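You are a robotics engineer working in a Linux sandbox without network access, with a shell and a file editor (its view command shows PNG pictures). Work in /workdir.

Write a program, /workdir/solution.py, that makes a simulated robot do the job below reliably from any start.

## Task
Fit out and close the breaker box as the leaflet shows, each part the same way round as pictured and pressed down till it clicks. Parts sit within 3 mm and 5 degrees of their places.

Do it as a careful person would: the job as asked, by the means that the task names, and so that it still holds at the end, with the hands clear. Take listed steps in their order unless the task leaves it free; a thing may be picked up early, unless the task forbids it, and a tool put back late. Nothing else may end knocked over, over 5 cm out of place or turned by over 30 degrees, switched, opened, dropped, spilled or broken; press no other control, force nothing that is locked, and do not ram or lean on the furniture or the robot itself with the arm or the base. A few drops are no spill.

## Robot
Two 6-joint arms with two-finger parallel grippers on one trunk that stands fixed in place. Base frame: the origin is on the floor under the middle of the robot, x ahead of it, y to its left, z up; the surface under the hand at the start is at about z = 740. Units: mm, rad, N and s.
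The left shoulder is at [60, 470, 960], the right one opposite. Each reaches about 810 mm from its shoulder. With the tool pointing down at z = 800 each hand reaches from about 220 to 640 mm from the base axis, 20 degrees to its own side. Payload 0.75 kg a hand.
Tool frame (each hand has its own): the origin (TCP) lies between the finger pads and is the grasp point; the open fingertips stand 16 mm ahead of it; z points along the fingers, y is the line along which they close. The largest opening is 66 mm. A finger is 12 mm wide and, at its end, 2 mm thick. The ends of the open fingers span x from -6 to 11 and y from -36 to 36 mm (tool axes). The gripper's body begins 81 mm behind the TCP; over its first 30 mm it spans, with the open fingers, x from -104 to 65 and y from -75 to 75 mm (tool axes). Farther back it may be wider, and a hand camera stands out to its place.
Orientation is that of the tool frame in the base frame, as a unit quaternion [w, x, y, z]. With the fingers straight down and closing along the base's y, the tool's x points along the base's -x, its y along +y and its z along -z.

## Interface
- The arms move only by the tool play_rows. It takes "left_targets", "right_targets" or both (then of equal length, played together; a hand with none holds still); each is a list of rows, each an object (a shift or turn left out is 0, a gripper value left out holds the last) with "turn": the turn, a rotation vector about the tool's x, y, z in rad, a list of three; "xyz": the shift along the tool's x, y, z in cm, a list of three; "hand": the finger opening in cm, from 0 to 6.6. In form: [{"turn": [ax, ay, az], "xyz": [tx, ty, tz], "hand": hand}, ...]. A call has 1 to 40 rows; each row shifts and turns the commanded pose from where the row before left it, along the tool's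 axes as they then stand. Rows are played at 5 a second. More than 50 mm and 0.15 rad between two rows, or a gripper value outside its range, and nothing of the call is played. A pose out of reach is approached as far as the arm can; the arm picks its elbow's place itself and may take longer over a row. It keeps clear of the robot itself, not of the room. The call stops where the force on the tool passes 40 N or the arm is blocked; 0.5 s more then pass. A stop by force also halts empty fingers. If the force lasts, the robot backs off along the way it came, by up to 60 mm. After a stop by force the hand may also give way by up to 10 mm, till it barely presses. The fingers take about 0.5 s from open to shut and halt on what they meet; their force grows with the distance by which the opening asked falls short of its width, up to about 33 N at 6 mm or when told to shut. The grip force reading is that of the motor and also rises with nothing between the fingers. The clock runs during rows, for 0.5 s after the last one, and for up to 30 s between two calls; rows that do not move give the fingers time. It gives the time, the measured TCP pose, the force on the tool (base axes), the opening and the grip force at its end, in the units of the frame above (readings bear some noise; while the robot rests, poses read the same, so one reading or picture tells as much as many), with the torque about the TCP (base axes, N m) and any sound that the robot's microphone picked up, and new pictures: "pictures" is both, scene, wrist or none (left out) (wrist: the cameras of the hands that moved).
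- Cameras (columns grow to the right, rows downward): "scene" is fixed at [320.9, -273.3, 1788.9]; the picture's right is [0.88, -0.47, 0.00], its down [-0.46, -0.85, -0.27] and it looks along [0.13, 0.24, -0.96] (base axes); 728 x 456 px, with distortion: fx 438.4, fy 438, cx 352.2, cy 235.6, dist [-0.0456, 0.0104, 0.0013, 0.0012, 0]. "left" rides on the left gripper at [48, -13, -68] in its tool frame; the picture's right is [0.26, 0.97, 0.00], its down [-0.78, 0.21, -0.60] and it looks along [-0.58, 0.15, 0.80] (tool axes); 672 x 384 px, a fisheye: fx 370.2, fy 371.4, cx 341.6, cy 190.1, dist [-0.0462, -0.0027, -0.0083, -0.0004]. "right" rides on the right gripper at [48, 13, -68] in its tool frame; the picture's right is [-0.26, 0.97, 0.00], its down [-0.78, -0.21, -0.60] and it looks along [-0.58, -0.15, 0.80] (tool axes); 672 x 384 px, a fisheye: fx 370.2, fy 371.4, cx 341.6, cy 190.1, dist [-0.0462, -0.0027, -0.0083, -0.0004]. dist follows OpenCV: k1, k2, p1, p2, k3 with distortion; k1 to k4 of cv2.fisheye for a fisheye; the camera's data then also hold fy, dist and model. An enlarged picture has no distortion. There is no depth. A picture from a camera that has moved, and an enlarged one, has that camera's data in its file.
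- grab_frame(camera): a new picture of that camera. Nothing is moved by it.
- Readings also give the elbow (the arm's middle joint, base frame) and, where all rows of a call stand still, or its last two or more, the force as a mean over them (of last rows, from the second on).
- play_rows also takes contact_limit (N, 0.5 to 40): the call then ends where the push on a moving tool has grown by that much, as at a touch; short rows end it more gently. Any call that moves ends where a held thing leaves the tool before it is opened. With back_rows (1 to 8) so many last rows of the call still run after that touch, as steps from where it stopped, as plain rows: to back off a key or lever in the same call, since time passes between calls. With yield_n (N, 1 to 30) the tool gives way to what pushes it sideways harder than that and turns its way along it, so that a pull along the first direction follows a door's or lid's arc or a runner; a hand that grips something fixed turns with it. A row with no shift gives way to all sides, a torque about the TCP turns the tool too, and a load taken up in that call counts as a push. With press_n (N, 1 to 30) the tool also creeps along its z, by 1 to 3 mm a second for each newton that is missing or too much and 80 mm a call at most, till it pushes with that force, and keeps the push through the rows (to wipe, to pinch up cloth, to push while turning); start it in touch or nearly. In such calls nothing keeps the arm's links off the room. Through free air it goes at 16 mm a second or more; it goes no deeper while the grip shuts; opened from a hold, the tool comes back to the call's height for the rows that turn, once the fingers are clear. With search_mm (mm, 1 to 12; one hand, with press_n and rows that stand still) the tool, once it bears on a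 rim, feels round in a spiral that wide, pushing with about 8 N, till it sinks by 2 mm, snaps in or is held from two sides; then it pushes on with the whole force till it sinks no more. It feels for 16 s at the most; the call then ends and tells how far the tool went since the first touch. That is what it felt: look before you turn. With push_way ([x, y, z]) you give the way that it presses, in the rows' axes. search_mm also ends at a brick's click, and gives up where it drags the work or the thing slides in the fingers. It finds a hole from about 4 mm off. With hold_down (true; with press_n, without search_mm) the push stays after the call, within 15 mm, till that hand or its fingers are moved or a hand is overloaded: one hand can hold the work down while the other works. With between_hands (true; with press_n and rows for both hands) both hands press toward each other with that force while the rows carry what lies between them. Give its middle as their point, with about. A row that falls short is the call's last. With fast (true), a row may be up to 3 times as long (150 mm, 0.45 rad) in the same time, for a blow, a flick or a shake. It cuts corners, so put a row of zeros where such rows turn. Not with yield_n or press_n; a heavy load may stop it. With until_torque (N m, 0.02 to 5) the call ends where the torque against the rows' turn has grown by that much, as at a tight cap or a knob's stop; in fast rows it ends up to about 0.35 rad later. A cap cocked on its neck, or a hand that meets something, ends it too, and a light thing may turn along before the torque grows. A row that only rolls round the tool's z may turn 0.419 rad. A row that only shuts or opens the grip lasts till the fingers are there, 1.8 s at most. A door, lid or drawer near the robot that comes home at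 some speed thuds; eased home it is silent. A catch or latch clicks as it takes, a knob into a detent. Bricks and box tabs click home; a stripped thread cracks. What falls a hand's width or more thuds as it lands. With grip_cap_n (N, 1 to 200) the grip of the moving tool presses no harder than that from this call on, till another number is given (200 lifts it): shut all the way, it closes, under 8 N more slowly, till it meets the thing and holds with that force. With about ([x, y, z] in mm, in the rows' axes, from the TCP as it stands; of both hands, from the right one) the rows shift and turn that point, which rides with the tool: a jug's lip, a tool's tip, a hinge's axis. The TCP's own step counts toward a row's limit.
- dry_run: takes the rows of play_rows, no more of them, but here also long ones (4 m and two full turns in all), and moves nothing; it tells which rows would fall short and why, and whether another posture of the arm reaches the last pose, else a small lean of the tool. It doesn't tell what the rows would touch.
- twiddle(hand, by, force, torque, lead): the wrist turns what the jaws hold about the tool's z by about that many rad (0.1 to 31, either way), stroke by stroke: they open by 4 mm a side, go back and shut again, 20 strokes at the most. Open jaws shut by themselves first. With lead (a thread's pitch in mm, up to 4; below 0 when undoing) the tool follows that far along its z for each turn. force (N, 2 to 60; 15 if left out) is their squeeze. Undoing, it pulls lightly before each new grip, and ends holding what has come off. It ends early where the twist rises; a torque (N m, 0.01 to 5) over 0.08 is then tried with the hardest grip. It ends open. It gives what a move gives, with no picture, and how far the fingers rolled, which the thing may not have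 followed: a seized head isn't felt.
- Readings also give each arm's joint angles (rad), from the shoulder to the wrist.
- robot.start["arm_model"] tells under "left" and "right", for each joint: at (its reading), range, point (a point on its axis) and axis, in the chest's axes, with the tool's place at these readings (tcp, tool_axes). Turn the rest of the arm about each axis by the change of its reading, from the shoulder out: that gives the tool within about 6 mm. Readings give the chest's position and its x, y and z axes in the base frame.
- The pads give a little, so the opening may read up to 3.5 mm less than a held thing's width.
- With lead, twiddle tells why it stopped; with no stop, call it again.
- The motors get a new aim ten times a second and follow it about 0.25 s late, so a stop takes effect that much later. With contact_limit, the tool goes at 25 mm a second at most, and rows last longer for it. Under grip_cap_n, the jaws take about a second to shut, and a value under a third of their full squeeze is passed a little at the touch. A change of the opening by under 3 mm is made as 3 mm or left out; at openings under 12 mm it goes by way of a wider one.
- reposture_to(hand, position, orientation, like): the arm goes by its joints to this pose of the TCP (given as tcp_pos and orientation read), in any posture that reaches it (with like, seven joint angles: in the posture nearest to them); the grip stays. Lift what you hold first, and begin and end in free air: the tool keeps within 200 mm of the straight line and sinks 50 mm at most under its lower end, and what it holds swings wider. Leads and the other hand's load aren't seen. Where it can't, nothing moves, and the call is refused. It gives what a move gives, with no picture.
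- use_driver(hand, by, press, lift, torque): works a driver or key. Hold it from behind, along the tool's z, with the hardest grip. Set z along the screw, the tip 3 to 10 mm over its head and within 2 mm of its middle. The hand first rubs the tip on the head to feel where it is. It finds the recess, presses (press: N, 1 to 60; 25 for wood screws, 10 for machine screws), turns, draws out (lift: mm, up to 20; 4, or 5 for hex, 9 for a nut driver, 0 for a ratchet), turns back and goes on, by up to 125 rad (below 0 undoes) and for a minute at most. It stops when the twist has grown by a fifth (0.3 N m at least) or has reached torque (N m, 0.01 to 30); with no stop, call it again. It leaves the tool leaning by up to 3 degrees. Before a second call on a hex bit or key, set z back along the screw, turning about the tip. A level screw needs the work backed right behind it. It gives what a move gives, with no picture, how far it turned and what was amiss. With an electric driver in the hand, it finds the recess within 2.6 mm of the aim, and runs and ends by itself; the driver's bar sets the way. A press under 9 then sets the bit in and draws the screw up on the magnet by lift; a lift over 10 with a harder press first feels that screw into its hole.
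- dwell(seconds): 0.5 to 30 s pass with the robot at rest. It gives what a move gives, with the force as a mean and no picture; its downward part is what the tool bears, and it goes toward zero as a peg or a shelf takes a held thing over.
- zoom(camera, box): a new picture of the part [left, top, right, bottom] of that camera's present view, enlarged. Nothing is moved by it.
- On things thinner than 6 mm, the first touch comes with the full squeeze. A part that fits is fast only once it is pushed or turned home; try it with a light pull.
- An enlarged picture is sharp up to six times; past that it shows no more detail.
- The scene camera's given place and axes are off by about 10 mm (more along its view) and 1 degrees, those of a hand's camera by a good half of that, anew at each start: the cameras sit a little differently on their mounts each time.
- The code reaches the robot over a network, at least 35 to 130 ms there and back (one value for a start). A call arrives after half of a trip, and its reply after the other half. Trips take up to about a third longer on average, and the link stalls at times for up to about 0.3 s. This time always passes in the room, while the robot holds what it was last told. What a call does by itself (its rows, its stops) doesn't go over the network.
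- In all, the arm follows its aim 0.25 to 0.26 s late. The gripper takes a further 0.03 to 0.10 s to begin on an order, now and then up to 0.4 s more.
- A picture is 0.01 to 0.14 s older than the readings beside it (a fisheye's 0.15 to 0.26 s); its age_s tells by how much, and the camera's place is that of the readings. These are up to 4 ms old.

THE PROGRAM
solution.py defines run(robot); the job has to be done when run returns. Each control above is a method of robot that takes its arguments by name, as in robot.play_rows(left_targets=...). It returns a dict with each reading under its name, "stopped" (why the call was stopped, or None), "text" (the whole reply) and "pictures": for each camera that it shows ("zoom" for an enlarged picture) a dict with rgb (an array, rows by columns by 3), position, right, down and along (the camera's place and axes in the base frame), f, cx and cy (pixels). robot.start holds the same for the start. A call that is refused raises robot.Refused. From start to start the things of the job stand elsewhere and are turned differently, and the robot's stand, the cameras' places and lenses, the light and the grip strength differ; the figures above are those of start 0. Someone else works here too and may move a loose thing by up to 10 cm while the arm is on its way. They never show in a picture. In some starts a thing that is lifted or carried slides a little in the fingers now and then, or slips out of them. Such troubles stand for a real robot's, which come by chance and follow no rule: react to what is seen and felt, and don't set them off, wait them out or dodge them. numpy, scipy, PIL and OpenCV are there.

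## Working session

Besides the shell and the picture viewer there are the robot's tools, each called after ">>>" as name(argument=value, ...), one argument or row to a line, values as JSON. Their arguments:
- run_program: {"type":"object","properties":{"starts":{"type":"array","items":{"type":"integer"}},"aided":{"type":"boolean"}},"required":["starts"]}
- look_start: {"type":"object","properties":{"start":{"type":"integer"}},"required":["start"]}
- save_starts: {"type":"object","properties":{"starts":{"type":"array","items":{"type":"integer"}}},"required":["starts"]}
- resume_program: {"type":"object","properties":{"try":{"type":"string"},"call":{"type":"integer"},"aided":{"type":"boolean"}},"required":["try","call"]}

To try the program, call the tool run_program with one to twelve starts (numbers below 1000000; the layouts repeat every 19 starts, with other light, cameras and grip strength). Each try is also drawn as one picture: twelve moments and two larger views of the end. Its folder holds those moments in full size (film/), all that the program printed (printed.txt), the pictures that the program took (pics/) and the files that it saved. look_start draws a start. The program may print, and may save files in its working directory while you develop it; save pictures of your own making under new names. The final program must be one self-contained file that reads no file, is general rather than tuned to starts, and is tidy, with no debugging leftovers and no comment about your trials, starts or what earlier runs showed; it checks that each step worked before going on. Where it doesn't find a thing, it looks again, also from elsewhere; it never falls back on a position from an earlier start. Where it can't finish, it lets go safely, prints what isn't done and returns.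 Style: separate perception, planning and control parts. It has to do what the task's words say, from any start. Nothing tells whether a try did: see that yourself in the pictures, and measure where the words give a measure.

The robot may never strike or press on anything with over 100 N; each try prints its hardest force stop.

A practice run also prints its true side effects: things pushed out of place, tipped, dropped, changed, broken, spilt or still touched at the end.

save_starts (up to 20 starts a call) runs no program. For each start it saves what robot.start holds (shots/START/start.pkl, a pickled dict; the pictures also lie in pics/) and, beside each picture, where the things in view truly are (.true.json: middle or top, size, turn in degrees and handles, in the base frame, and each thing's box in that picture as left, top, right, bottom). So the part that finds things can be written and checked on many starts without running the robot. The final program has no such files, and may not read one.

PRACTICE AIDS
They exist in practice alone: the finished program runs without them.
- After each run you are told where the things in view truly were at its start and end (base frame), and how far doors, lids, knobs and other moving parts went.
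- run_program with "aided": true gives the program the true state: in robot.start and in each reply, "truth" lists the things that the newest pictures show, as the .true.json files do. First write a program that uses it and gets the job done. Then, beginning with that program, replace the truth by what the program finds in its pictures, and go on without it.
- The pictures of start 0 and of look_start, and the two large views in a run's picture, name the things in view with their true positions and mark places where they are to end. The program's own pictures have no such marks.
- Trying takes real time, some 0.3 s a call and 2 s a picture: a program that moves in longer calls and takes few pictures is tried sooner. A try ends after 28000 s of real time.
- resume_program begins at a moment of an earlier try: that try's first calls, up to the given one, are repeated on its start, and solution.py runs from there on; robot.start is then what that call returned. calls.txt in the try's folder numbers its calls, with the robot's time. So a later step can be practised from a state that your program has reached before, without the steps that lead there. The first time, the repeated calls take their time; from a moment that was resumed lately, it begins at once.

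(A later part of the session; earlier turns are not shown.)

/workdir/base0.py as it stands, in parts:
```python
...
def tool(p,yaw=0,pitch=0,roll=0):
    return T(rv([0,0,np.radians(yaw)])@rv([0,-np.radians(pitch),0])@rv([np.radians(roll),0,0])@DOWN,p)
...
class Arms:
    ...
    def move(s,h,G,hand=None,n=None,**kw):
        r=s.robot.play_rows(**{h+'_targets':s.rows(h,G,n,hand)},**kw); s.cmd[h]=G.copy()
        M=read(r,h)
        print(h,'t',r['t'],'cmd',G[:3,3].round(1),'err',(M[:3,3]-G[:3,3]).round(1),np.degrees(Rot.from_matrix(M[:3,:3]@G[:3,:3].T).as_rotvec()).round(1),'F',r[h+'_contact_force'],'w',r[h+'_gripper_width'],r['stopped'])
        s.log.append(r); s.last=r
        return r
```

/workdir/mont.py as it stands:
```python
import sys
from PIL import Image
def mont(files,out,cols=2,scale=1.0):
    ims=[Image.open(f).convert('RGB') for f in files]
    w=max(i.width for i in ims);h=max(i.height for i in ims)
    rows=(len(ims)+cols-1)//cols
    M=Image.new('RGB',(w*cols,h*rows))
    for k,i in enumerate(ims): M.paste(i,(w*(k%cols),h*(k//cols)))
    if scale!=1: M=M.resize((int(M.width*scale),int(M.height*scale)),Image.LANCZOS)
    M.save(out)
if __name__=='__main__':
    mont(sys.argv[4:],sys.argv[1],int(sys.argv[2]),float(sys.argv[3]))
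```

>>> run_program(
  starts=[6],
  aided=true,
)

```text
start 6: the program ran to its end; ended at 37 s after 24 calls; force stops 0; side effects: none; picture: runs/003_start6/film.png
truly, at the start (base frame, mm): neutral bar middle [380.0, -135.0, 763.0], turned -90.0 degrees; earth bar middle [380.0, -230.0, 763.0], turned -90.0 degrees; cable entry middle [318.0, -115.0, 757.0], turned -90.0 degrees; cable entry middle [318.0, -180.0, 757.0], turned -90.0 degrees; red-lever main switch middle [515.0, 415.0, 783.0], turned -90.0 degrees; blue-lever safety switch middle [578.0, 324.0, 766.0], turned -8.0 degrees; orange-lever breaker middle [375.0, 350.0, 783.0], turned -90.0 degrees; black-lever breaker middle [375.0, 450.0, 783.0], turned -90.0 degrees; black-lever breaker middle [375.0, 300.0, 783.0], turned -90.0 degrees; green-lever breaker middle [375.0, 400.0, 783.0], turned -90.0 degrees; green-lever breaker middle [375.0, 250.0, 783.0], turned -90.0 degrees; comb busbar middle [328.0, 70.0, 763.0], turned -90.0 degrees; front cover middle [510.0, -210.0, 778.0], turned -90.0 degrees; blanking plate middle [318.0, -255.0, 754.0], turned -90.0 degrees; blanking plate middle [306.0, -337.0, 754.0], turned -123.0 degrees; breaker box board middle [440.0, 70.0, 748.0], turned -90.0 degrees
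truly, at the end (base frame, mm): neutral bar middle [380.0, -135.0, 763.0], turned -90.0 degrees; earth bar middle [380.0, -230.0, 763.0], turned -90.0 degrees; cable entry middle [318.0, -115.0, 757.0], turned -90.0 degrees; cable entry middle [318.0, -180.0, 757.0], turned -90.0 degrees; red-lever main switch middle [515.0, 415.0, 783.0], turned -90.0 degrees; blue-lever safety switch middle [578.0, 324.0, 766.0], turned -8.0 degrees; orange-lever breaker middle [375.0, 350.0, 783.0], turned -90.0 degrees; black-lever breaker middle [375.0, 450.0, 783.0], turned -90.0 degrees; black-lever breaker middle [375.0, 300.0, 783.0], turned -90.0 degrees; green-lever breaker middle [375.0, 400.0, 783.0], turned -90.0 degrees; green-lever breaker middle [375.0, 250.0, 783.0], turned -90.0 degrees; comb busbar middle [328.0, 70.0, 763.0], turned -90.0 degrees; front cover middle [510.0, -210.0, 778.0], turned -90.0 degrees; blanking plate middle [318.0, -255.0, 754.0], turned -90.0 degrees; blanking plate middle [306.0, -337.0, 754.0], turned -123.0 degrees; breaker box base middle [495.0, 70.0, 767.0], turned -90.0 degrees
 0.0 None
left t 7.9 cmd [450.  70. 900.] err [-0.4 -0.3 -0.5] [ 0.1  0.  -0.2] F [-0.7, 1.3, 1.0] w 20.0 None
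left t 9.7 cmd [460. 120. 830.] err [ -1.8  -0.4 -10.4] [0.9 1.  0.1] F [15.7, -13.0, -2.8] w 66.0 None
left t 10.9 cmd [460.  40. 830.] err [-3.   0.1  0.9] [ 0.2  0.1 -0.5] F [-15.3, 16.3, -1.7] w 66.0 None
left t 12.9 cmd [400. 120. 800.] err [ 0.8 -1.  -4.2] [0.  0.8 0.5] F [5.4, -6.9, -5.7] w 66.0 None
left t 14.1 cmd [400.  40. 800.] err [0.3 1.5 1.1] [-0.   0.2  0.1] F [-3.8, 9.9, 4.0] w 66.0 None
left t 15.6 cmd [500.  70. 830.] err [-0.6  1.9 -3. ] [ 0.6  0.2 -0. ] F [-6.4, 9.5, 0.2] w 66.0 None
t: 15.6
left_tcp_pos: [499.4, 71.9, 827.0]
left_orientation: [0.34, 0.002, 0.94, 0.005]
left_contact_force: [-6.4, 9.5, 0.2]
left_moment: [-0.2, -0.07, -0.19]
left_gripper_width: 66.0
left_grasp_force: 0.0
left_joint angles: [0.909, 0.761, 0.0, 1.354, -0.84, 0.754, 1.457]
left_elbow: [213.9, 273.0, 1136.1]
right_tcp_pos: [300.1, -348.2, 999.5]
right_orientation: [0.0, 0.001, 1.0, 0.005]
right_contact_force: [8.1, 4.8, 1.2]
right_moment: [0.01, -0.25, 0.01]
right_gripper_width: 66.0
right_grasp_force: 0.0
right_joint angles: [0.463, -0.276, 0.0, 2.068, 0.01, 1.346, 0.461]
right_elbow: [37.9, -480.8, 1265.1]
left joints allow a turn about the tool's z of: [4.363, -1.571]
chest position: [-0.0, -0.0, 959.9]
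chest axes: [[1.0, 0.0, 0.0], [0.0, 1.0, 0.0], [0.0, 0.0, 1.0]]
left t 17.8 cmd [375. 280. 860.] err [ 2.3 -1.7 -3.1] [0.  0.3 0.1] F [8.8, -5.3, -3.8] w 66.0 None
left t 19.6 cmd [540. 360. 860.] err [-3.1 -1.  -0.1] [-0.5  0.5  0.3] F [-12.6, 1.3, -0.1] w 66.0 None
left t 22.4 cmd [330.  70. 820.] err [-1.9  1.9  0.6] [ 0.1  0.1 -0.3] F [-6.6, 10.8, 1.9] w 66.0 None
left t 24.9 cmd [300.  70. 790.] err [ 3.4 -3.5  5.7] [-0.7  1.7 -0.1] F [0.4, -2.8, 2.6] w 66.0 None
left t 27.5 cmd [ 300.  350. 1000.] err [ 4.5  0.8 -4.9] [0.2 2.1 0.1] F [-0.3, -0.4, -6.2] w 66.0 None
right t 29.7 cmd [ 340. -140.  820.] err [-2.7 -4.6  3.2] [ 0.1  0.2 -0.1] F [-6.8, -6.8, 1.5] w 66.0 None
right t 32.1 cmd [ 300. -140.  800.] err [2.5 4.1 4.6] [ 1.   0.1 -0.2] F [0.7, 3.1, 3.0] w 66.0 None
right t 34.8 cmd [ 320. -290.  810.] err [-2.7  0.8 -0.2] [0.5 0.  0.2] F [-6.0, -3.6, -1.7] w 66.0 None
right t 36.6 cmd [ 480. -210.  900.] err [-3.8 -0.1  0.4] [ 0.6  0.  -0.1] F [-12.2, -7.2, -0.2] w 66.0 None
right hand would fall short: row 1 (row 1: the arm is stretched; short by 266.0 mm and 0.0 rad; no clear posture reaches the last pose from here)
35.759891986846924
```

```bash
cd /workdir; R=runs/003_start6; head -40 $R/printed.txt | cut -c1-400; ls $R/pics/*.png; python3 mont.py tmp/m.png 2 1 $(ls $R/pics/*.png | grep -v /000| grep -v scene | head -8)
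```

```text
right t 2.2 cmd [ 300. -350. 1000.] err [ 0.5  2.  -0.6] [ 0.5  0.  -0.1] F [8.2, 3.8, 2.0] w 66.0 None
1.3845243453979492
left t 4.4 cmd [450.  70. 900.] err [-2.   0.9 -0.6] [ 0.2  0.2 -0.2] F [-13.3, 13.8, -3.1] w 66.0 None
t: 4.4
left_tcp_pos: [448.0, 70.9, 899.4]
left_orientation: [-0.002, 0.002, 1.0, 0.002]
left_contact_force: [-13.3, 13.8, -3.1]
left_moment: [-0.15, -0.24, 0.02]
left_gripper_width: 66.0
left_grasp_force: 0.0
left_joint angles: [0.799, 0.812, 0.0, 0.841, 0.002, 1.496, 0.796]
left_elbow: [240.1, 284.9, 1123.1]
right_tcp_pos: [300.1, -348.1, 999.5]
right_orientation: [0.0, 0.001, 1.0, 0.005]
right_contact_force: [7.7, 3.7, 0.6]
right_moment: [-0.01, -0.22, 0.01]
right_gripper_width: 66.0
right_grasp_force: 0.0
right_joint angles: [0.463, -0.276, 0.0, 2.068, 0.009, 1.346, 0.461]
right_elbow: [37.9, -480.8, 1265.1]
left joints allow a turn about the tool's z of: [3.84, -2.269]
chest position: [-0.0, -0.0, 959.9]
chest axes: [[1.0, 0.0, 0.0], [0.0, 1.0, 0.0], [0.0, 0.0, 1.0]]
3.660698890686035
{'position': array([401.1,  56.7, 967.8]), 'right': array([-0.2516,  0.9678,  0.004 ]), 'down': array([0.7787, 0.1999, 0.5947]), 'along': array([ 0.5748,  0.1527, -0.804 ]), 'f': 312.2, 'cx': 669.3, 'cy': 669.3, 'age_s': 0.212, 'rgb': (672, 672, 3)}
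{'position': array([401.1,  56.7, 967.9]), 'right': array([-0.2516,  0.9678,  0.0038]), 'down': array([0.7786, 0.2   , 0.5949]), 'along': array([ 0.575 ,  0.1525, -0.8039]), 'f': 374.2, 'cx': 6.2, 'cy': 525.3, 'age_s': 0.242, 'rgb': (672, 672, 3)}
{'position': array([401.1,  56.7, 967.9]), 'right': array([-0.2516,  0.9678,  0.0037]), 'down': array([0.7786, 0.2   , 0.5949]), 'along': array([ 0.575 ,  0.1525, -0.8038]), 'f': 660.0, 'cx': 349.3, 'cy': 331.7, 'age_s': 0.219, 'rgb': (672, 672, 3)}
{'position': array([401.1,  56.7, 967.9]), 'right': array([-0.2516,  0.9678,  0.0037]), 'down': array([0.7786, 0.2   , 0.5949]), 'along': array([ 0.575 ,  0.1525, -0.8038]), 'f': 599.8, 'cx': 349.5, 'cy': 525.0, 'age_s': 0.239, 'rgb': (672, 672, 3)}
6.088885307312012
left t 5.7 cmd [450.  70. 900.] err [-1.7  0.2 -0.3] [ 0.1  0.2 -0.2] F [-14.1, 15.3, -2.1] w 66.0 None
left t 6.9 cmd [450.  70. 900.] err [-0.5 -0.4 -0.4] [ 0.1  0.  -0.2] F [2.4, -3.5, 2.1] w 0.0 None
left t 7.9 cmd [450.  70. 900.] err [-0.4 -0.3 -0.5] [ 0.1  0.  -0.2] F [-0.7, 1.3, 1.0] w 20.0 None
left t 9.7 cmd [460. 120. 830.] err [ -1.8  -0.4 -10.4] [0.9 1.  0.1] F [15.7, -13.0, -2.8] w 66.0 None
left t 10.9 cmd [460.  40. 830.] err [-3.   0.1  0.9] [ 0.2  0.1 -0.5] F [-15.3, 16.3, -1.7] w 66.0 None
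left t 12.9 cmd [400. 120. 800.] err [ 0.8 -1.  -4.2] [0.  0.8 0.5] F [5.4, -6.9, -5.7] w 66.0 None
left t 14.1 cmd [400.  40. 800.] err [0.3 1.5 1.1] [-0.   0.2  0.1] F [-3.8, 9.9, 4.0] w 66.0 None
left t 15.6 cmd [500.  70. 830.] err [-0.6  1.9 -3. ] [ 0.6  0.2 -0. ] F [-6.4, 9.5, 0.2] w 66.0 None
t: 15.6
left_tcp_pos: [499.4, 71.9, 827.0]
left_orientation: [0.34, 0.002, 0.94, 0.005]
runs/003_start6/pics/000_left.png
runs/003_start6/pics/000_right.png
runs/003_start6/pics/000_scene.png
runs/003_start6/pics/002_left.png
runs/003_start6/pics/002_scene.png
runs/003_start6/pics/003_zoom.png
runs/003_start6/pics/004_zoom.png
runs/003_start6/pics/005_zoom.png
runs/003_start6/pics/006_zoom.png
runs/003_start6/pics/008_left.png
runs/003_start6/pics/009_left.png
runs/003_start6/pics/010_left.png
runs/003_start6/pics/012_left.png
runs/003_start6/pics/013_left.png
runs/003_start6/pics/014_left.png
runs/003_start6/pics/015_left.png
runs/003_start6/pics/017_left.png
runs/003_start6/pics/018_left.png
runs/003_start6/pics/019_left.png
runs/003_start6/pics/021_left.png
runs/003_start6/pics/024_right.png
runs/003_start6/pics/025_right.png
runs/003_start6/pics/026_right.png
runs/003_start6/pics/028_right.png
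runs/003_start6/pics/028_scene.png
```

View /workdir/tmp/m.png

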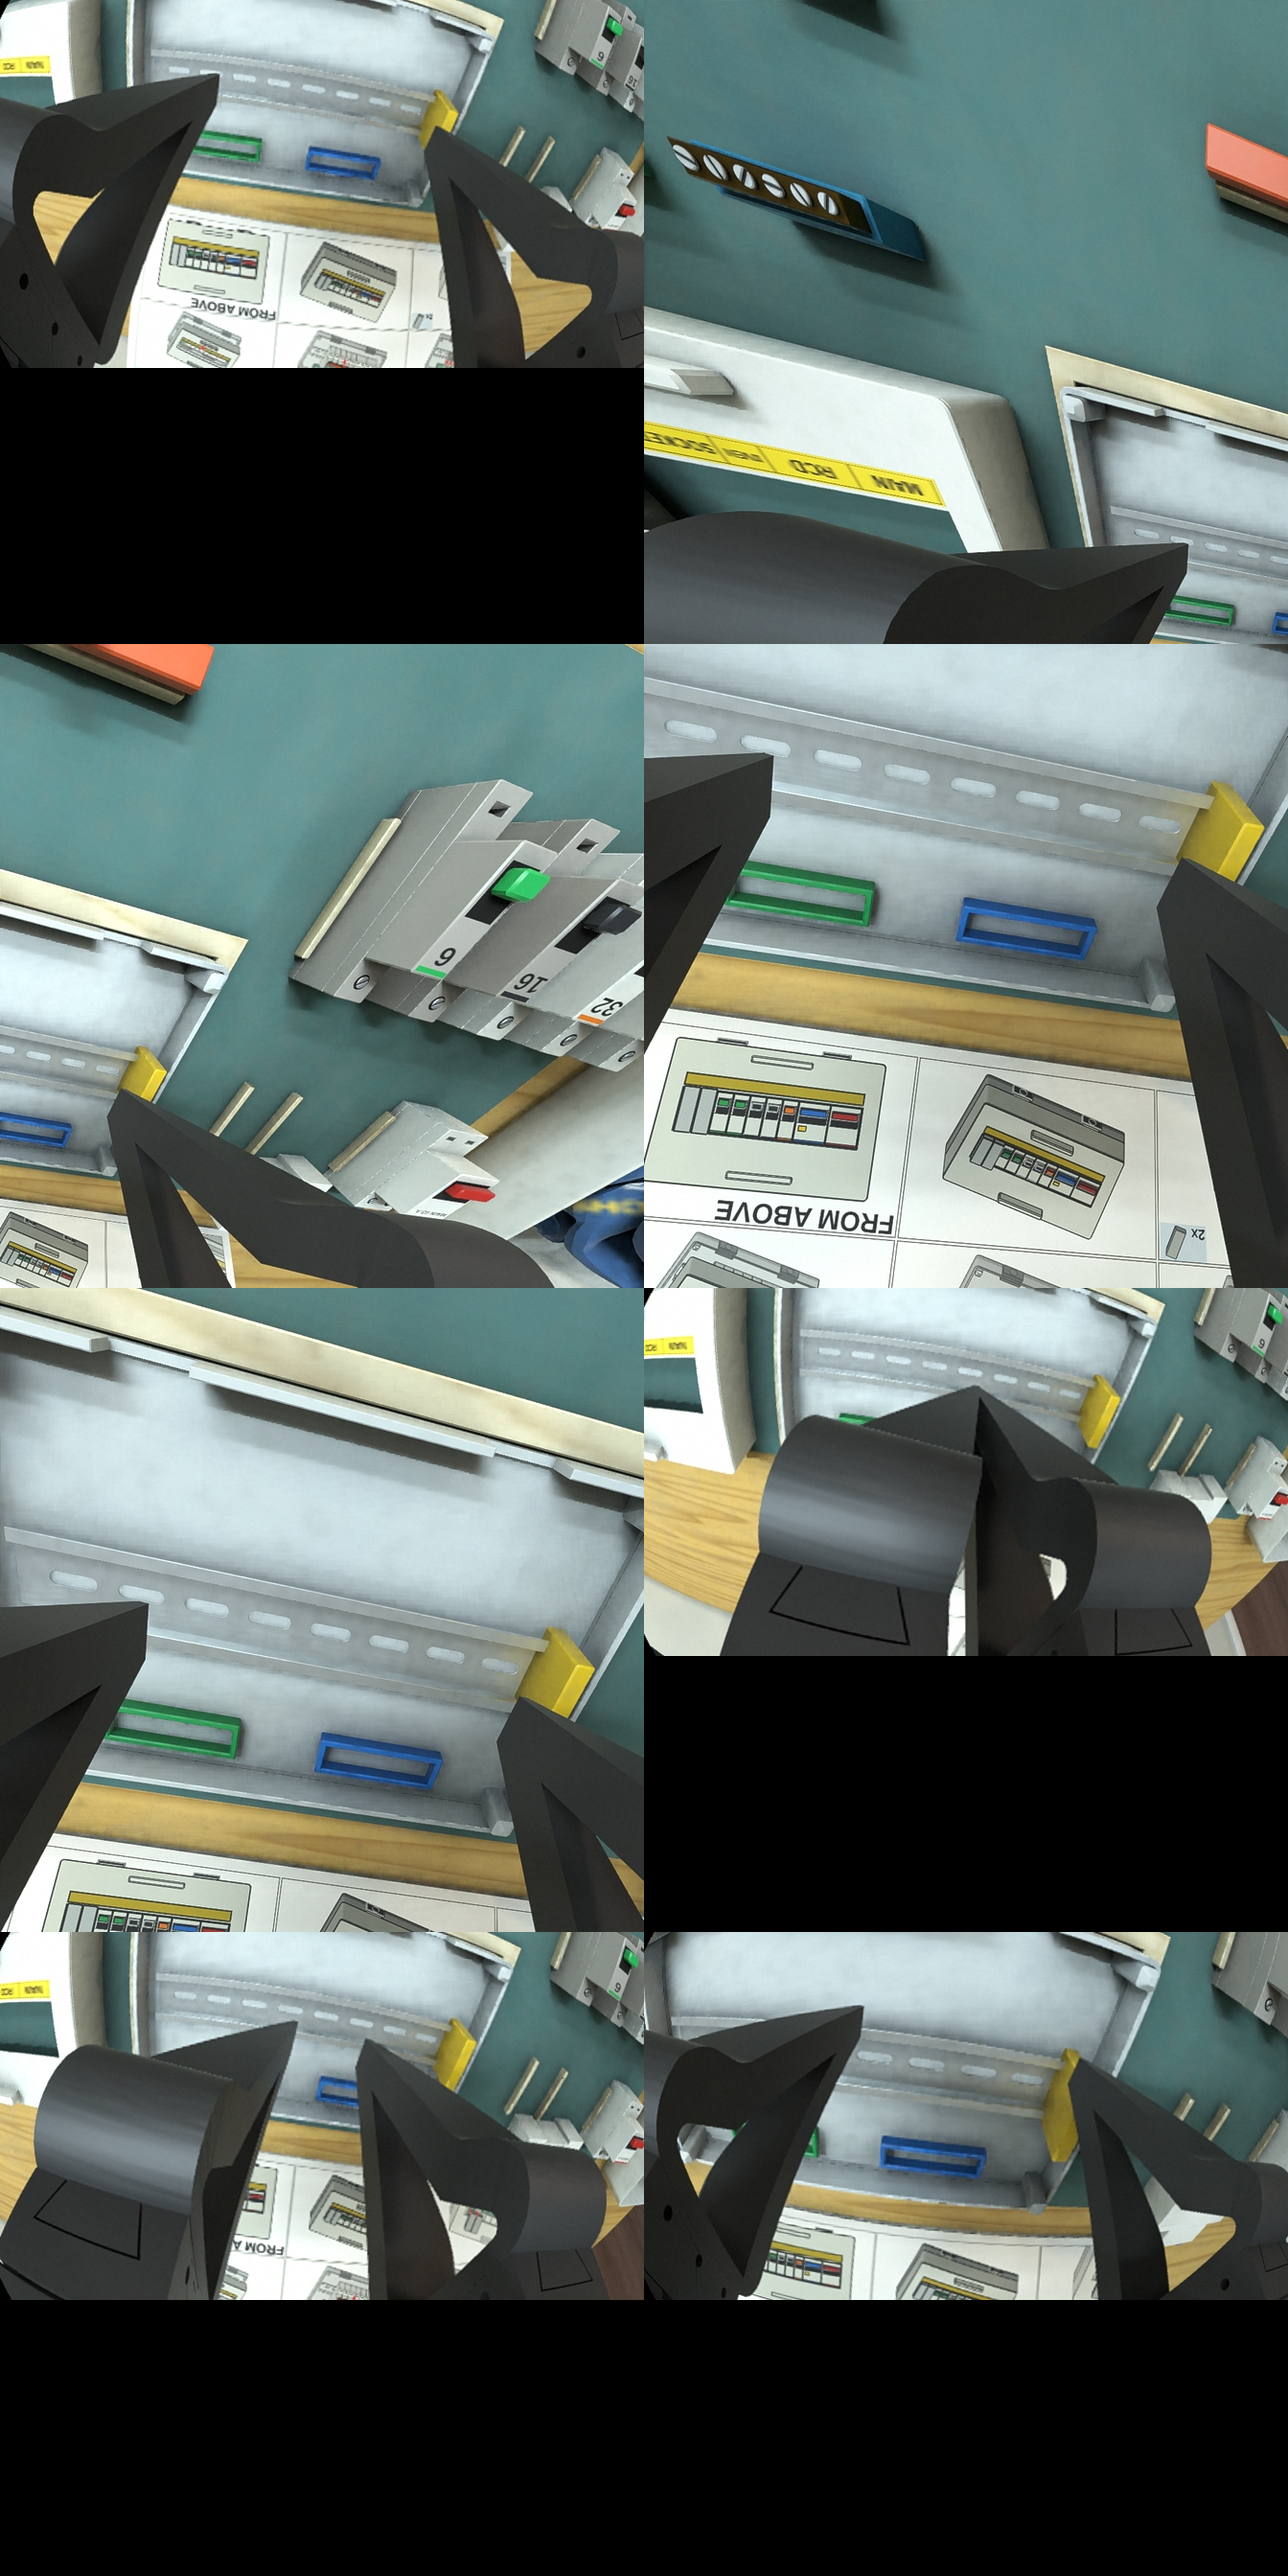

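```bash
cd /workdir; R=runs/003_start6/pics; python3 - <<'EOF'
from PIL import Image
R='runs/003_start6/pics/'
fs=['013_left','014_left','017_left','018_left','019_left','021_left','024_right','025_right','026_right','028_right']
M=Image.new('RGB',(1344,384*5))
for k,f in enumerate(fs): M.paste(Image.open(R+f+'.png').rotate(180),(672*(k%2),384*(k//2)))
M.save('tmp/m.png')
EOF
```

```text
(no output)
```

View /workdir/tmp/m.png

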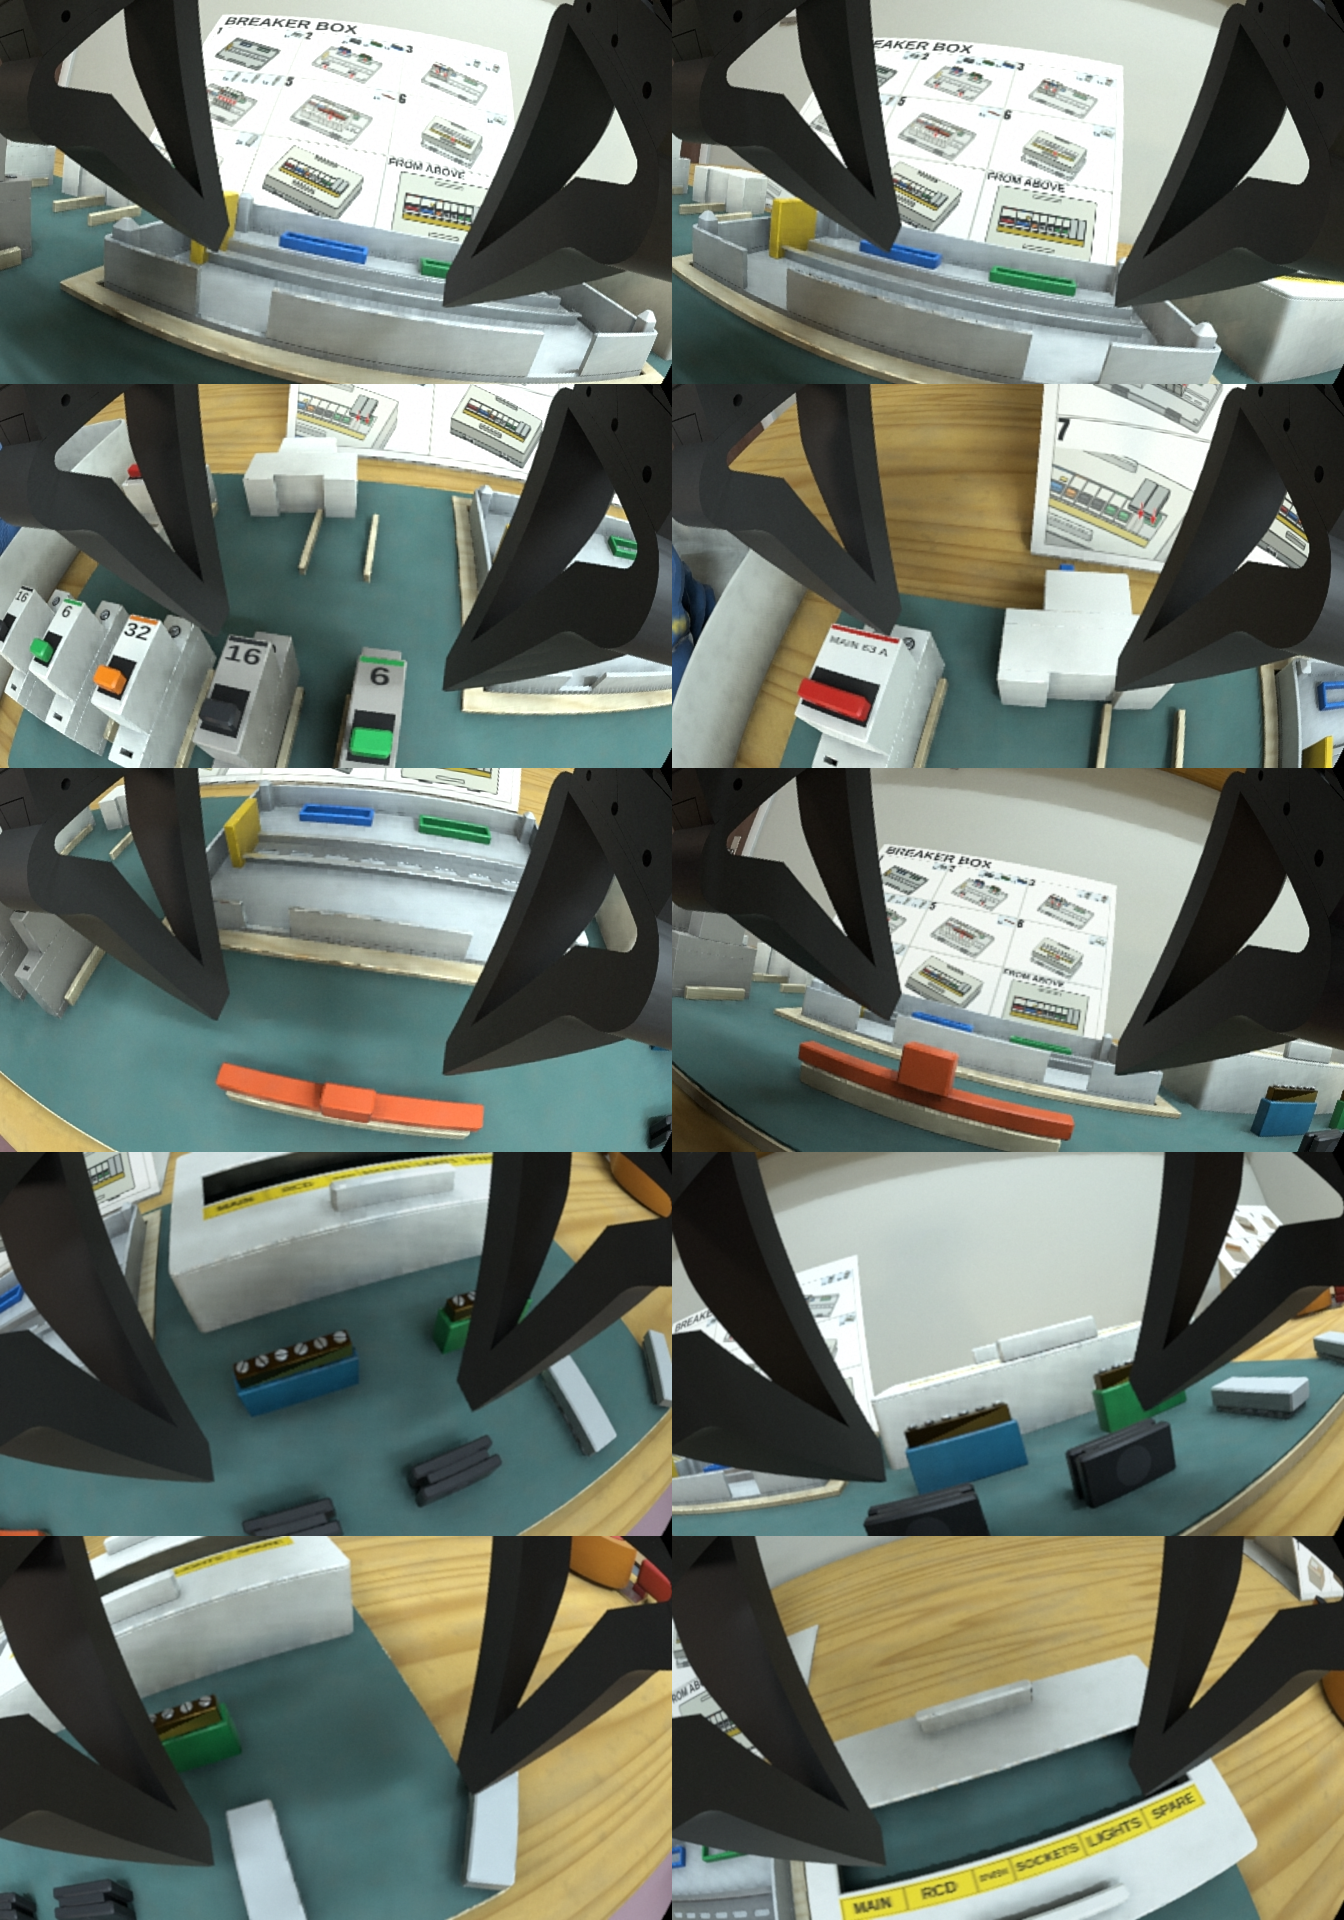

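```bash
cd /workdir; df -h . | tail -1; cat >> base0.py <<'EOF'
import cv2, json
def proj(p,X):
    X=np.atleast_2d(X)-p['position']
    c=np.stack([X@p['right'],X@p['down'],X@p['along']],1)
    x,y=c[:,0]/c[:,2],c[:,1]/c[:,2]
    m=p.get('model')
    if m=='radial':
        k1,k2,p1,p2,k3=p['dist'];r2=x*x+y*y;g=1+k1*r2+k2*r2**2+k3*r2**3
        x,y=x*g+2*p1*x*y+p2*(r2+2*x*x),y*g+p1*(r2+2*y*y)+2*p2*x*y
    elif m=='fisheye':
        k=p['dist'];r=np.hypot(x,y)+1e-12;t=np.arctan(r);g=t*(1+k[0]*t**2+k[1]*t**4+k[2]*t**6+k[3]*t**8)/r
        x,y=x*g,y*g
    return np.stack([p['f']*x+p['cx'],p.get('fy',p['f'])*y+p['cy']],1)
def keep(store,label,p,**kw):
    q={k:v for k,v in p.items() if k!='rgb'}
    q['png']=cv2.imencode('.png',p['rgb'])[1]; q['label']=label; q.update(kw); store.append(q)
EOF
cat base0.py > solution.py; cat >> solution.py <<'EOF'
def run(robot):
    A=Arms(robot)
    cy=robot.start['pictures']['scene']['position'][1]
    if cy>700: A.move('left',tool([100,220,1000],yaw=-80))
    else: A.move('left',tool([200,700,1000],yaw=50))
    A.move('right',tool([200,-700,1000],yaw=-50))
    r=robot.grab_frame(camera='scene'); S=[]; sc=r['pictures']['scene']; truth=r['truth']
    keep(S,'scene',sc,truth=truth)
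    b=np.array([t for t in truth if t['name']=='breaker box board'][0]['centre'])
    def z(label,P,w):
        u,v=proj(sc,P)[0]; w=min(w,364); h=w*456/728
        u=np.clip(u,w,728-w); v=np.clip(v,h,456-h)
        keep(S,label,robot.zoom(camera='scene',box=[int(u-w),int(v-h),int(u+w),int(v+h)])['pictures']['zoom'],at=P)
    for y in(-290,0,290):
        P=b+[0,y,0]; z('tile',P,400*sc['f']/np.linalg.norm(P-sc['position']))
    P=b+[55,0,10]; z('base',P,230*sc['f']/np.linalg.norm(P-sc['position']))
    for d in([15,60,10],[15,-60,10],[95,60,10],[95,-60,10]): z('basepart',b+d,60)
    for t in truth:
        if 'box' in t['name']: continue
        z(t['name'],np.array(t['centre']),110 if 'cover' in t['name'] else 60)
    pickle.dump(S,open('survey.pkl','wb'))
EOF
```

```text
/dev/vda        252G  1.5G   80G   2% /
```

>>> run_program(
  starts=[3,7],
  aided=true,
)

```text
start 3: the program crashed; ended at 8 s after 3 calls; force stops 0; side effects: none; picture: runs/004_start3/film.png
truly, at the start (base frame, mm): neutral bar middle [321.0, -77.0, 750.0], turned -88.0 degrees; earth bar middle [430.0, -330.0, 763.0], turned -90.0 degrees; cable entry middle [368.0, -215.0, 757.0], turned -90.0 degrees; cable entry middle [424.0, -183.0, 755.0], turned 176.0 degrees; red-lever main switch middle [660.0, 320.0, 764.0], turned 0.0 degrees; blue-lever safety switch middle [667.0, 135.0, 763.0], turned 0.0 degrees; orange-lever breaker middle [425.0, 250.0, 783.0], turned -90.0 degrees; black-lever breaker middle [425.0, 350.0, 783.0], turned -90.0 degrees; black-lever breaker middle [425.0, 200.0, 783.0], turned -90.0 degrees; green-lever breaker middle [425.0, 300.0, 783.0], turned -90.0 degrees; green-lever breaker middle [425.0, 150.0, 783.0], turned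 -90.0 degrees; comb busbar middle [378.0, -30.0, 763.0], turned -90.0 degrees; front cover middle [560.0, -310.0, 778.0], turned -90.0 degrees; blanking plate middle [368.0, -355.0, 754.0], turned -90.0 degrees; blanking plate middle [428.0, -417.0, 754.0], turned -123.0 degrees; breaker box board middle [490.0, -30.0, 748.0], turned -90.0 degrees
truly, at the end (base frame, mm): neutral bar middle [321.0, -77.0, 750.0], turned -88.0 degrees; earth bar middle [430.0, -330.0, 763.0], turned -90.0 degrees; cable entry middle [368.0, -215.0, 757.0], turned -90.0 degrees; cable entry middle [424.0, -183.0, 755.0], turned 176.0 degrees; red-lever main switch middle [660.0, 320.0, 764.0], turned 0.0 degrees; blue-lever safety switch middle [667.0, 135.0, 763.0], turned 0.0 degrees; orange-lever breaker middle [425.0, 250.0, 783.0], turned -90.0 degrees; black-lever breaker middle [425.0, 350.0, 783.0], turned -90.0 degrees; black-lever breaker middle [425.0, 200.0, 783.0], turned -90.0 degrees; green-lever breaker middle [425.0, 300.0, 783.0], turned -90.0 degrees; green-lever breaker middle [425.0, 150.0, 783.0], turned -90.0 degrees; comb busbar middle [378.0, -30.0, 763.0], turned -90.0 degrees; front cover middle [560.0, -310.0, 778.0], turned -90.0 degrees; blanking plate middle [368.0, -355.0, 754.0], turned -90.0 degrees; blanking plate middle [428.0, -417.0, 754.0], turned -123.0 degrees; brown carton left bottom flap middle [383.0, -925.0, 748.0], turned to 0.0 degrees (shut 90.0, open 0.0)
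truly, parts that move: brown carton left bottom flap turns from 90 (shut) to 0 (open) degrees: 0 at the start, 0 to 0 on the way, 0 at the end
left t 4.2 cmd [ 200.  700. 1000.] err [-0.9 -6.9 -8.3] [-1.8 -0.1 -0.1] F [-3.8, -5.6, -3.0] w 65.9 None
right t 8.2 cmd [ 200. -700. 1000.] err [-1.7  6.  -7.7] [1.9 0.  0.2] F [-3.2, 5.2, -1.6] w 65.9 None
Traceback (most recent call last):
  File "solution.py", line 54, in run
    b=np.array([t for t in truth if t['name']=='breaker box board'][0]['centre'])
               ~~~~~~~~~~~~~~~~~~~~~~~~~~~~~~~~~~~~~~~~~~~~~~~~~~~~^^^
IndexError: list index out of range

start 7: the program crashed; ended at 6 s after 3 calls; force stops 0; side effects: none; picture: runs/004_start7/film.png
truly, at the start (base frame, mm): neutral bar middle [380.0, -285.0, 763.0], turned -90.0 degrees; earth bar middle [380.0, -380.0, 763.0], turned -90.0 degrees; cable entry middle [318.0, -265.0, 757.0], turned -90.0 degrees; cable entry middle [318.0, -330.0, 757.0], turned -90.0 degrees; red-lever main switch middle [542.0, 244.0, 786.0], turned -32.0 degrees; blue-lever safety switch middle [583.0, 131.0, 766.0], turned 35.0 degrees; orange-lever breaker middle [375.0, 200.0, 783.0], turned -90.0 degrees; black-lever breaker middle [375.0, 300.0, 783.0], turned -90.0 degrees; black-lever breaker middle [375.0, 150.0, 783.0], turned -90.0 degrees; green-lever breaker middle [375.0, 250.0, 783.0], turned -90.0 degrees; green-lever breaker middle [375.0, 100.0, 783.0], turned -90.0 degrees; comb busbar middle [329.0, -80.0, 763.0], turned -90.0 degrees; front cover middle [510.0, -360.0, 778.0], turned -90.0 degrees; blanking plate middle [318.0, -405.0, 754.0], turned -90.0 degrees; blanking plate middle [342.0, -496.0, 752.0], turned -61.0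 degrees; breaker box board middle [440.0, -80.0, 748.0], turned -90.0 degrees
truly, at the end (base frame, mm): neutral bar middle [380.0, -285.0, 763.0], turned -90.0 degrees; earth bar middle [380.0, -380.0, 763.0], turned -90.0 degrees; cable entry middle [318.0, -265.0, 757.0], turned -90.0 degrees; cable entry middle [318.0, -330.0, 757.0], turned -90.0 degrees; red-lever main switch middle [542.0, 244.0, 786.0], turned -32.0 degrees; blue-lever safety switch middle [583.0, 131.0, 766.0], turned 35.0 degrees; orange-lever breaker middle [375.0, 200.0, 783.0], turned -90.0 degrees; black-lever breaker middle [375.0, 300.0, 783.0], turned -90.0 degrees; black-lever breaker middle [375.0, 150.0, 783.0], turned -90.0 degrees; green-lever breaker middle [375.0, 250.0, 783.0], turned -90.0 degrees; green-lever breaker middle [375.0, 100.0, 783.0], turned -90.0 degrees; comb busbar middle [329.0, -80.0, 763.0], turned -90.0 degrees; front cover middle [510.0, -360.0, 778.0], turned -90.0 degrees; blanking plate middle [318.0, -405.0, 754.0], turned -90.0 degrees; blanking plate middle [342.0, -496.0, 752.0], turned -61.0 degrees; red tape gun middle [454.0, -781.0, 769.0], turned 10.0 degrees
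left t 2.8 cmd [ 100.  220. 1000.] err [ 1.3 -1.5 -0.6] [ 0.  -0.5  0.6] F [1.4, -6.6, 2.5] w 65.9 None
right t 6.1 cmd [ 200. -700. 1000.] err [-2.9  4.8 -4.5] [ 1.4 -0.2 -0.1] F [-3.7, 5.3, -1.7] w 65.9 None
Traceback (most recent call last):
  File "solution.py", line 54, in run
    b=np.array([t for t in truth if t['name']=='breaker box board'][0]['centre'])
               ~~~~~~~~~~~~~~~~~~~~~~~~~~~~~~~~~~~~~~~~~~~~~~~~~~~~^^^
IndexError: list index out of range
```

```bash
cd /workdir; sed -i "s/truth=r\['truth'\]/truth=robot.start['truth']; print([t for t in r['truth'] if 'box' in t['name']])/" solution.py
```

```text
(no output)
```

>>> run_program(
  starts=[3,7,15],
  aided=true,
)

```text
start 3: the program ran to its end; ended at 11 s after 26 calls; force stops 0; side effects: none; picture: runs/005_start3/film.png
truly, at the start (base frame, mm): neutral bar middle [321.0, -77.0, 750.0], turned -88.0 degrees; earth bar middle [430.0, -330.0, 763.0], turned -90.0 degrees; cable entry middle [368.0, -215.0, 757.0], turned -90.0 degrees; cable entry middle [424.0, -183.0, 755.0], turned 176.0 degrees; red-lever main switch middle [660.0, 320.0, 764.0], turned 0.0 degrees; blue-lever safety switch middle [667.0, 135.0, 763.0], turned 0.0 degrees; orange-lever breaker middle [425.0, 250.0, 783.0], turned -90.0 degrees; black-lever breaker middle [425.0, 350.0, 783.0], turned -90.0 degrees; black-lever breaker middle [425.0, 200.0, 783.0], turned -90.0 degrees; green-lever breaker middle [425.0, 300.0, 783.0], turned -90.0 degrees; green-lever breaker middle [425.0, 150.0, 783.0], turned -90.0 degrees; comb busbar middle [378.0, -30.0, 763.0], turned -90.0 degrees; front cover middle [560.0, -310.0, 778.0], turned -90.0 degrees; blanking plate middle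 [368.0, -355.0, 754.0], turned -90.0 degrees; blanking plate middle [428.0, -417.0, 754.0], turned -123.0 degrees; breaker box board middle [490.0, -30.0, 748.0], turned -90.0 degrees
truly, at the end (base frame, mm): neutral bar middle [321.0, -77.0, 750.0], turned -88.0 degrees; earth bar middle [430.0, -330.0, 763.0], turned -90.0 degrees; cable entry middle [368.0, -215.0, 757.0], turned -90.0 degrees; cable entry middle [424.0, -183.0, 755.0], turned 176.0 degrees; red-lever main switch middle [660.0, 320.0, 764.0], turned 0.0 degrees; blue-lever safety switch middle [667.0, 135.0, 763.0], turned 0.0 degrees; orange-lever breaker middle [425.0, 250.0, 783.0], turned -90.0 degrees; black-lever breaker middle [425.0, 350.0, 783.0], turned -90.0 degrees; black-lever breaker middle [425.0, 200.0, 783.0], turned -90.0 degrees; green-lever breaker middle [425.0, 300.0, 783.0], turned -90.0 degrees; green-lever breaker middle [425.0, 150.0, 783.0], turned -90.0 degrees; comb busbar middle [378.0, -30.0, 763.0], turned -90.0 degrees; front cover middle [560.0, -310.0, 778.0], turned -90.0 degrees; blanking plate middle [368.0, -355.0, 754.0], turned -90.0 degrees; blanking plate middle [428.0, -417.0, 754.0], turned -123.0 degrees; brown carton left bottom flap middle [383.0, -925.0, 748.0], turned to 0.0 degrees (shut 90.0, open 0.0)
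truly, parts that move: brown carton left bottom flap turns from 90 (shut) to 0 (open) degrees: 0 at the start, 0 to 0 on the way, 0 at the end
left t 4.3 cmd [ 200.  700. 1000.] err [-2.1 -5.6 -8.5] [-2.  -0.2 -0. ] F [-4.3, -5.7, -3.0] w 65.9 None
right t 8.3 cmd [ 200. -700. 1000.] err [-1.5  5.6 -7.6] [ 2.1 -0.1  0.2] F [-3.1, 5.4, -3.1] w 65.9 None
[]

start 7: the program ran to its end; ended at 8 s after 26 calls; force stops 0; side effects: none; picture: runs/005_start7/film.png
truly, at the start (base frame, mm): neutral bar middle [380.0, -285.0, 763.0], turned -90.0 degrees; earth bar middle [380.0, -380.0, 763.0], turned -90.0 degrees; cable entry middle [318.0, -265.0, 757.0], turned -90.0 degrees; cable entry middle [318.0, -330.0, 757.0], turned -90.0 degrees; red-lever main switch middle [542.0, 244.0, 786.0], turned -32.0 degrees; blue-lever safety switch middle [583.0, 131.0, 766.0], turned 35.0 degrees; orange-lever breaker middle [375.0, 200.0, 783.0], turned -90.0 degrees; black-lever breaker middle [375.0, 300.0, 783.0], turned -90.0 degrees; black-lever breaker middle [375.0, 150.0, 783.0], turned -90.0 degrees; green-lever breaker middle [375.0, 250.0, 783.0], turned -90.0 degrees; green-lever breaker middle [375.0, 100.0, 783.0], turned -90.0 degrees; comb busbar middle [329.0, -80.0, 763.0], turned -90.0 degrees; front cover middle [510.0, -360.0, 778.0], turned -90.0 degrees; blanking plate middle [318.0, -405.0, 754.0], turned -90.0 degrees; blanking plate middle [342.0, -496.0, 752.0], turned -61.0 degrees; breaker box board middle [440.0, -80.0, 748.0], turned -90.0 degrees
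truly, at the end (base frame, mm): neutral bar middle [380.0, -285.0, 763.0], turned -90.0 degrees; earth bar middle [380.0, -380.0, 763.0], turned -90.0 degrees; cable entry middle [318.0, -265.0, 757.0], turned -90.0 degrees; cable entry middle [318.0, -330.0, 757.0], turned -90.0 degrees; red-lever main switch middle [542.0, 244.0, 786.0], turned -32.0 degrees; blue-lever safety switch middle [583.0, 131.0, 766.0], turned 35.0 degrees; orange-lever breaker middle [375.0, 200.0, 783.0], turned -90.0 degrees; black-lever breaker middle [375.0, 300.0, 783.0], turned -90.0 degrees; black-lever breaker middle [375.0, 150.0, 783.0], turned -90.0 degrees; green-lever breaker middle [375.0, 250.0, 783.0], turned -90.0 degrees; green-lever breaker middle [375.0, 100.0, 783.0], turned -90.0 degrees; comb busbar middle [329.0, -80.0, 763.0], turned -90.0 degrees; front cover middle [510.0, -360.0, 778.0], turned -90.0 degrees; blanking plate middle [318.0, -405.0, 754.0], turned -90.0 degrees; blanking plate middle [342.0, -496.0, 752.0], turned -61.0 degrees; red tape gun middle [454.0, -781.0, 769.0], turned 10.0 degrees
left t 2.8 cmd [ 100.  220. 1000.] err [ 1.3 -1.5 -0.6] [ 0.  -0.5  0.6] F [1.4, -6.6, 2.5] w 65.9 None
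right t 6.1 cmd [ 200. -700. 1000.] err [-1.7  5.8 -4.5] [ 1.4 -0.  -0.1] F [-3.6, 5.4, -1.7] w 65.9 None
[]

start 15: the program ran to its end; ended at 9 s after 26 calls; force stops 0; side effects: none; picture: runs/005_start15/film.png
truly, at the start (base frame, mm): neutral bar middle [430.0, -185.0, 763.0], turned -90.0 degrees; earth bar middle [395.0, -244.0, 754.0], turned 7.0 degrees; cable entry middle [368.0, -165.0, 757.0], turned -90.0 degrees; cable entry middle [319.0, -247.0, 752.0], turned 39.0 degrees; red-lever main switch middle [658.0, 354.0, 764.0], turned 0.0 degrees; blue-lever safety switch middle [565.0, 235.0, 783.0], turned -90.0 degrees; orange-lever breaker middle [425.0, 300.0, 783.0], turned -90.0 degrees; black-lever breaker middle [425.0, 400.0, 783.0], turned -90.0 degrees; black-lever breaker middle [425.0, 250.0, 783.0], turned -90.0 degrees; green-lever breaker middle [425.0, 350.0, 783.0], turned -90.0 degrees; green-lever breaker middle [425.0, 200.0, 783.0], turned -90.0 degrees; comb busbar middle [378.0, 20.0, 763.0], turned -90.0 degrees; front cover middle [560.0, -260.0, 778.0], turned -90.0 degrees; blanking plate middle [368.0, -305.0, 754.0], turned -90.0 degrees; blanking plate middle [319.0, -402.0, 746.0], turned 8.0 degrees; breaker box board middle [490.0, 20.0, 748.0], turned -90.0 degrees
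truly, at the end (base frame, mm): neutral bar middle [430.0, -185.0, 763.0], turned -90.0 degrees; earth bar middle [395.0, -244.0, 754.0], turned 7.0 degrees; cable entry middle [368.0, -165.0, 757.0], turned -90.0 degrees; cable entry middle [319.0, -247.0, 752.0], turned 39.0 degrees; red-lever main switch middle [658.0, 354.0, 764.0], turned 0.0 degrees; blue-lever safety switch middle [565.0, 235.0, 783.0], turned -90.0 degrees; orange-lever breaker middle [425.0, 300.0, 783.0], turned -90.0 degrees; black-lever breaker middle [425.0, 400.0, 783.0], turned -90.0 degrees; black-lever breaker middle [425.0, 250.0, 783.0], turned -90.0 degrees; green-lever breaker middle [425.0, 350.0, 783.0], turned -90.0 degrees; green-lever breaker middle [425.0, 200.0, 783.0], turned -90.0 degrees; comb busbar middle [378.0, 20.0, 763.0], turned -90.0 degrees; front cover middle [560.0, -260.0, 778.0], turned -90.0 degrees; blanking plate middle [368.0, -305.0, 754.0], turned -90.0 degrees; blanking plate middle [319.0, -402.0, 746.0], turned 8.0 degrees; brown carton left bottom flap middle [383.0, -875.0, 748.0], turned to 0.0 degrees (shut 90.0, open 0.0)
truly, parts that move: brown carton left bottom flap turns from 90 (shut) to 0 (open) degrees: 0 at the start, 0 to 0 on the way, 0 at the end
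left t 3.6 cmd [ 200.  700. 1000.] err [-3.  -6.9 -7. ] [-1.8 -0.1 -0.2] F [-3.6, -4.3, -3.0] w 65.9 None
right t 7.5 cmd [ 200. -700. 1000.] err [-2.   7.2 -6.1] [ 1.7 -0.1  0.1] F [-3.5, 5.6, -1.5] w 65.9 None
[]
```

```bash
cd /workdir; ls runs/005_start3; cat > util.py <<'EOF'
import pickle, cv2, numpy as np, glob, json
def load(f):
    S=pickle.load(open(f,'rb'))
    for s in S:
        if 'png' in s: s['rgb']=cv2.imdecode(s.pop('png'),1)
    return S
def show(ims,out='tmp/m.png',cols=2,scale=1):
    w=max(i.shape[1] for i in ims);h=max(i.shape[0] for i in ims);rows=(len(ims)+cols-1)//cols
    M=np.zeros((h*rows,w*cols,3),np.uint8)
    for k,i in enumerate(ims): M[h*(k//cols):h*(k//cols)+i.shape[0],w*(k%cols):w*(k%cols)+i.shape[1]]=i if i.ndim==3 else i[...,None]
    if scale!=1: M=cv2.resize(M,None,fx=scale,fy=scale,interpolation=cv2.INTER_AREA if scale<1 else cv2.INTER_CUBIC)
    cv2.imwrite(out,M[...,::-1])
def pic(run,n):
    f=glob.glob(f'{run}/pics/{n:03d}_*.png')[0] if isinstance(n,int) else f'{run}/pics/{n}.png'
    p=json.load(open(f[:-4]+'.json')); p={k:(np.array(v) if isinstance(v,list) else v) for k,v in p.items()}
    p['rgb']=cv2.imread(f)[...,::-1].copy(); return p
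EOF
python3 - <<'EOF'
from util import *
ims=[]
for s in (3,7,15):
    S=load(f'runs/005_start{s}/survey.pkl')
    ims+=[S[4]['rgb']]
ims.append(S[3]['rgb'])
show(ims)
ims=[]
for s in (3,7,15):
    S=load(f'runs/005_start{s}/survey.pkl')
    for q in S[9:]:
        if 'cover' in q['label'] or 'black' in q['label'] or 'green' in q['label']: continue
        ims.append(q['rgb'][86:366,224:504])
show(ims,'tmp/m2.png',6)
EOF
```

```text
calls.txt
film
film.png
pics
printed.txt
solution.py
survey.pkl
```

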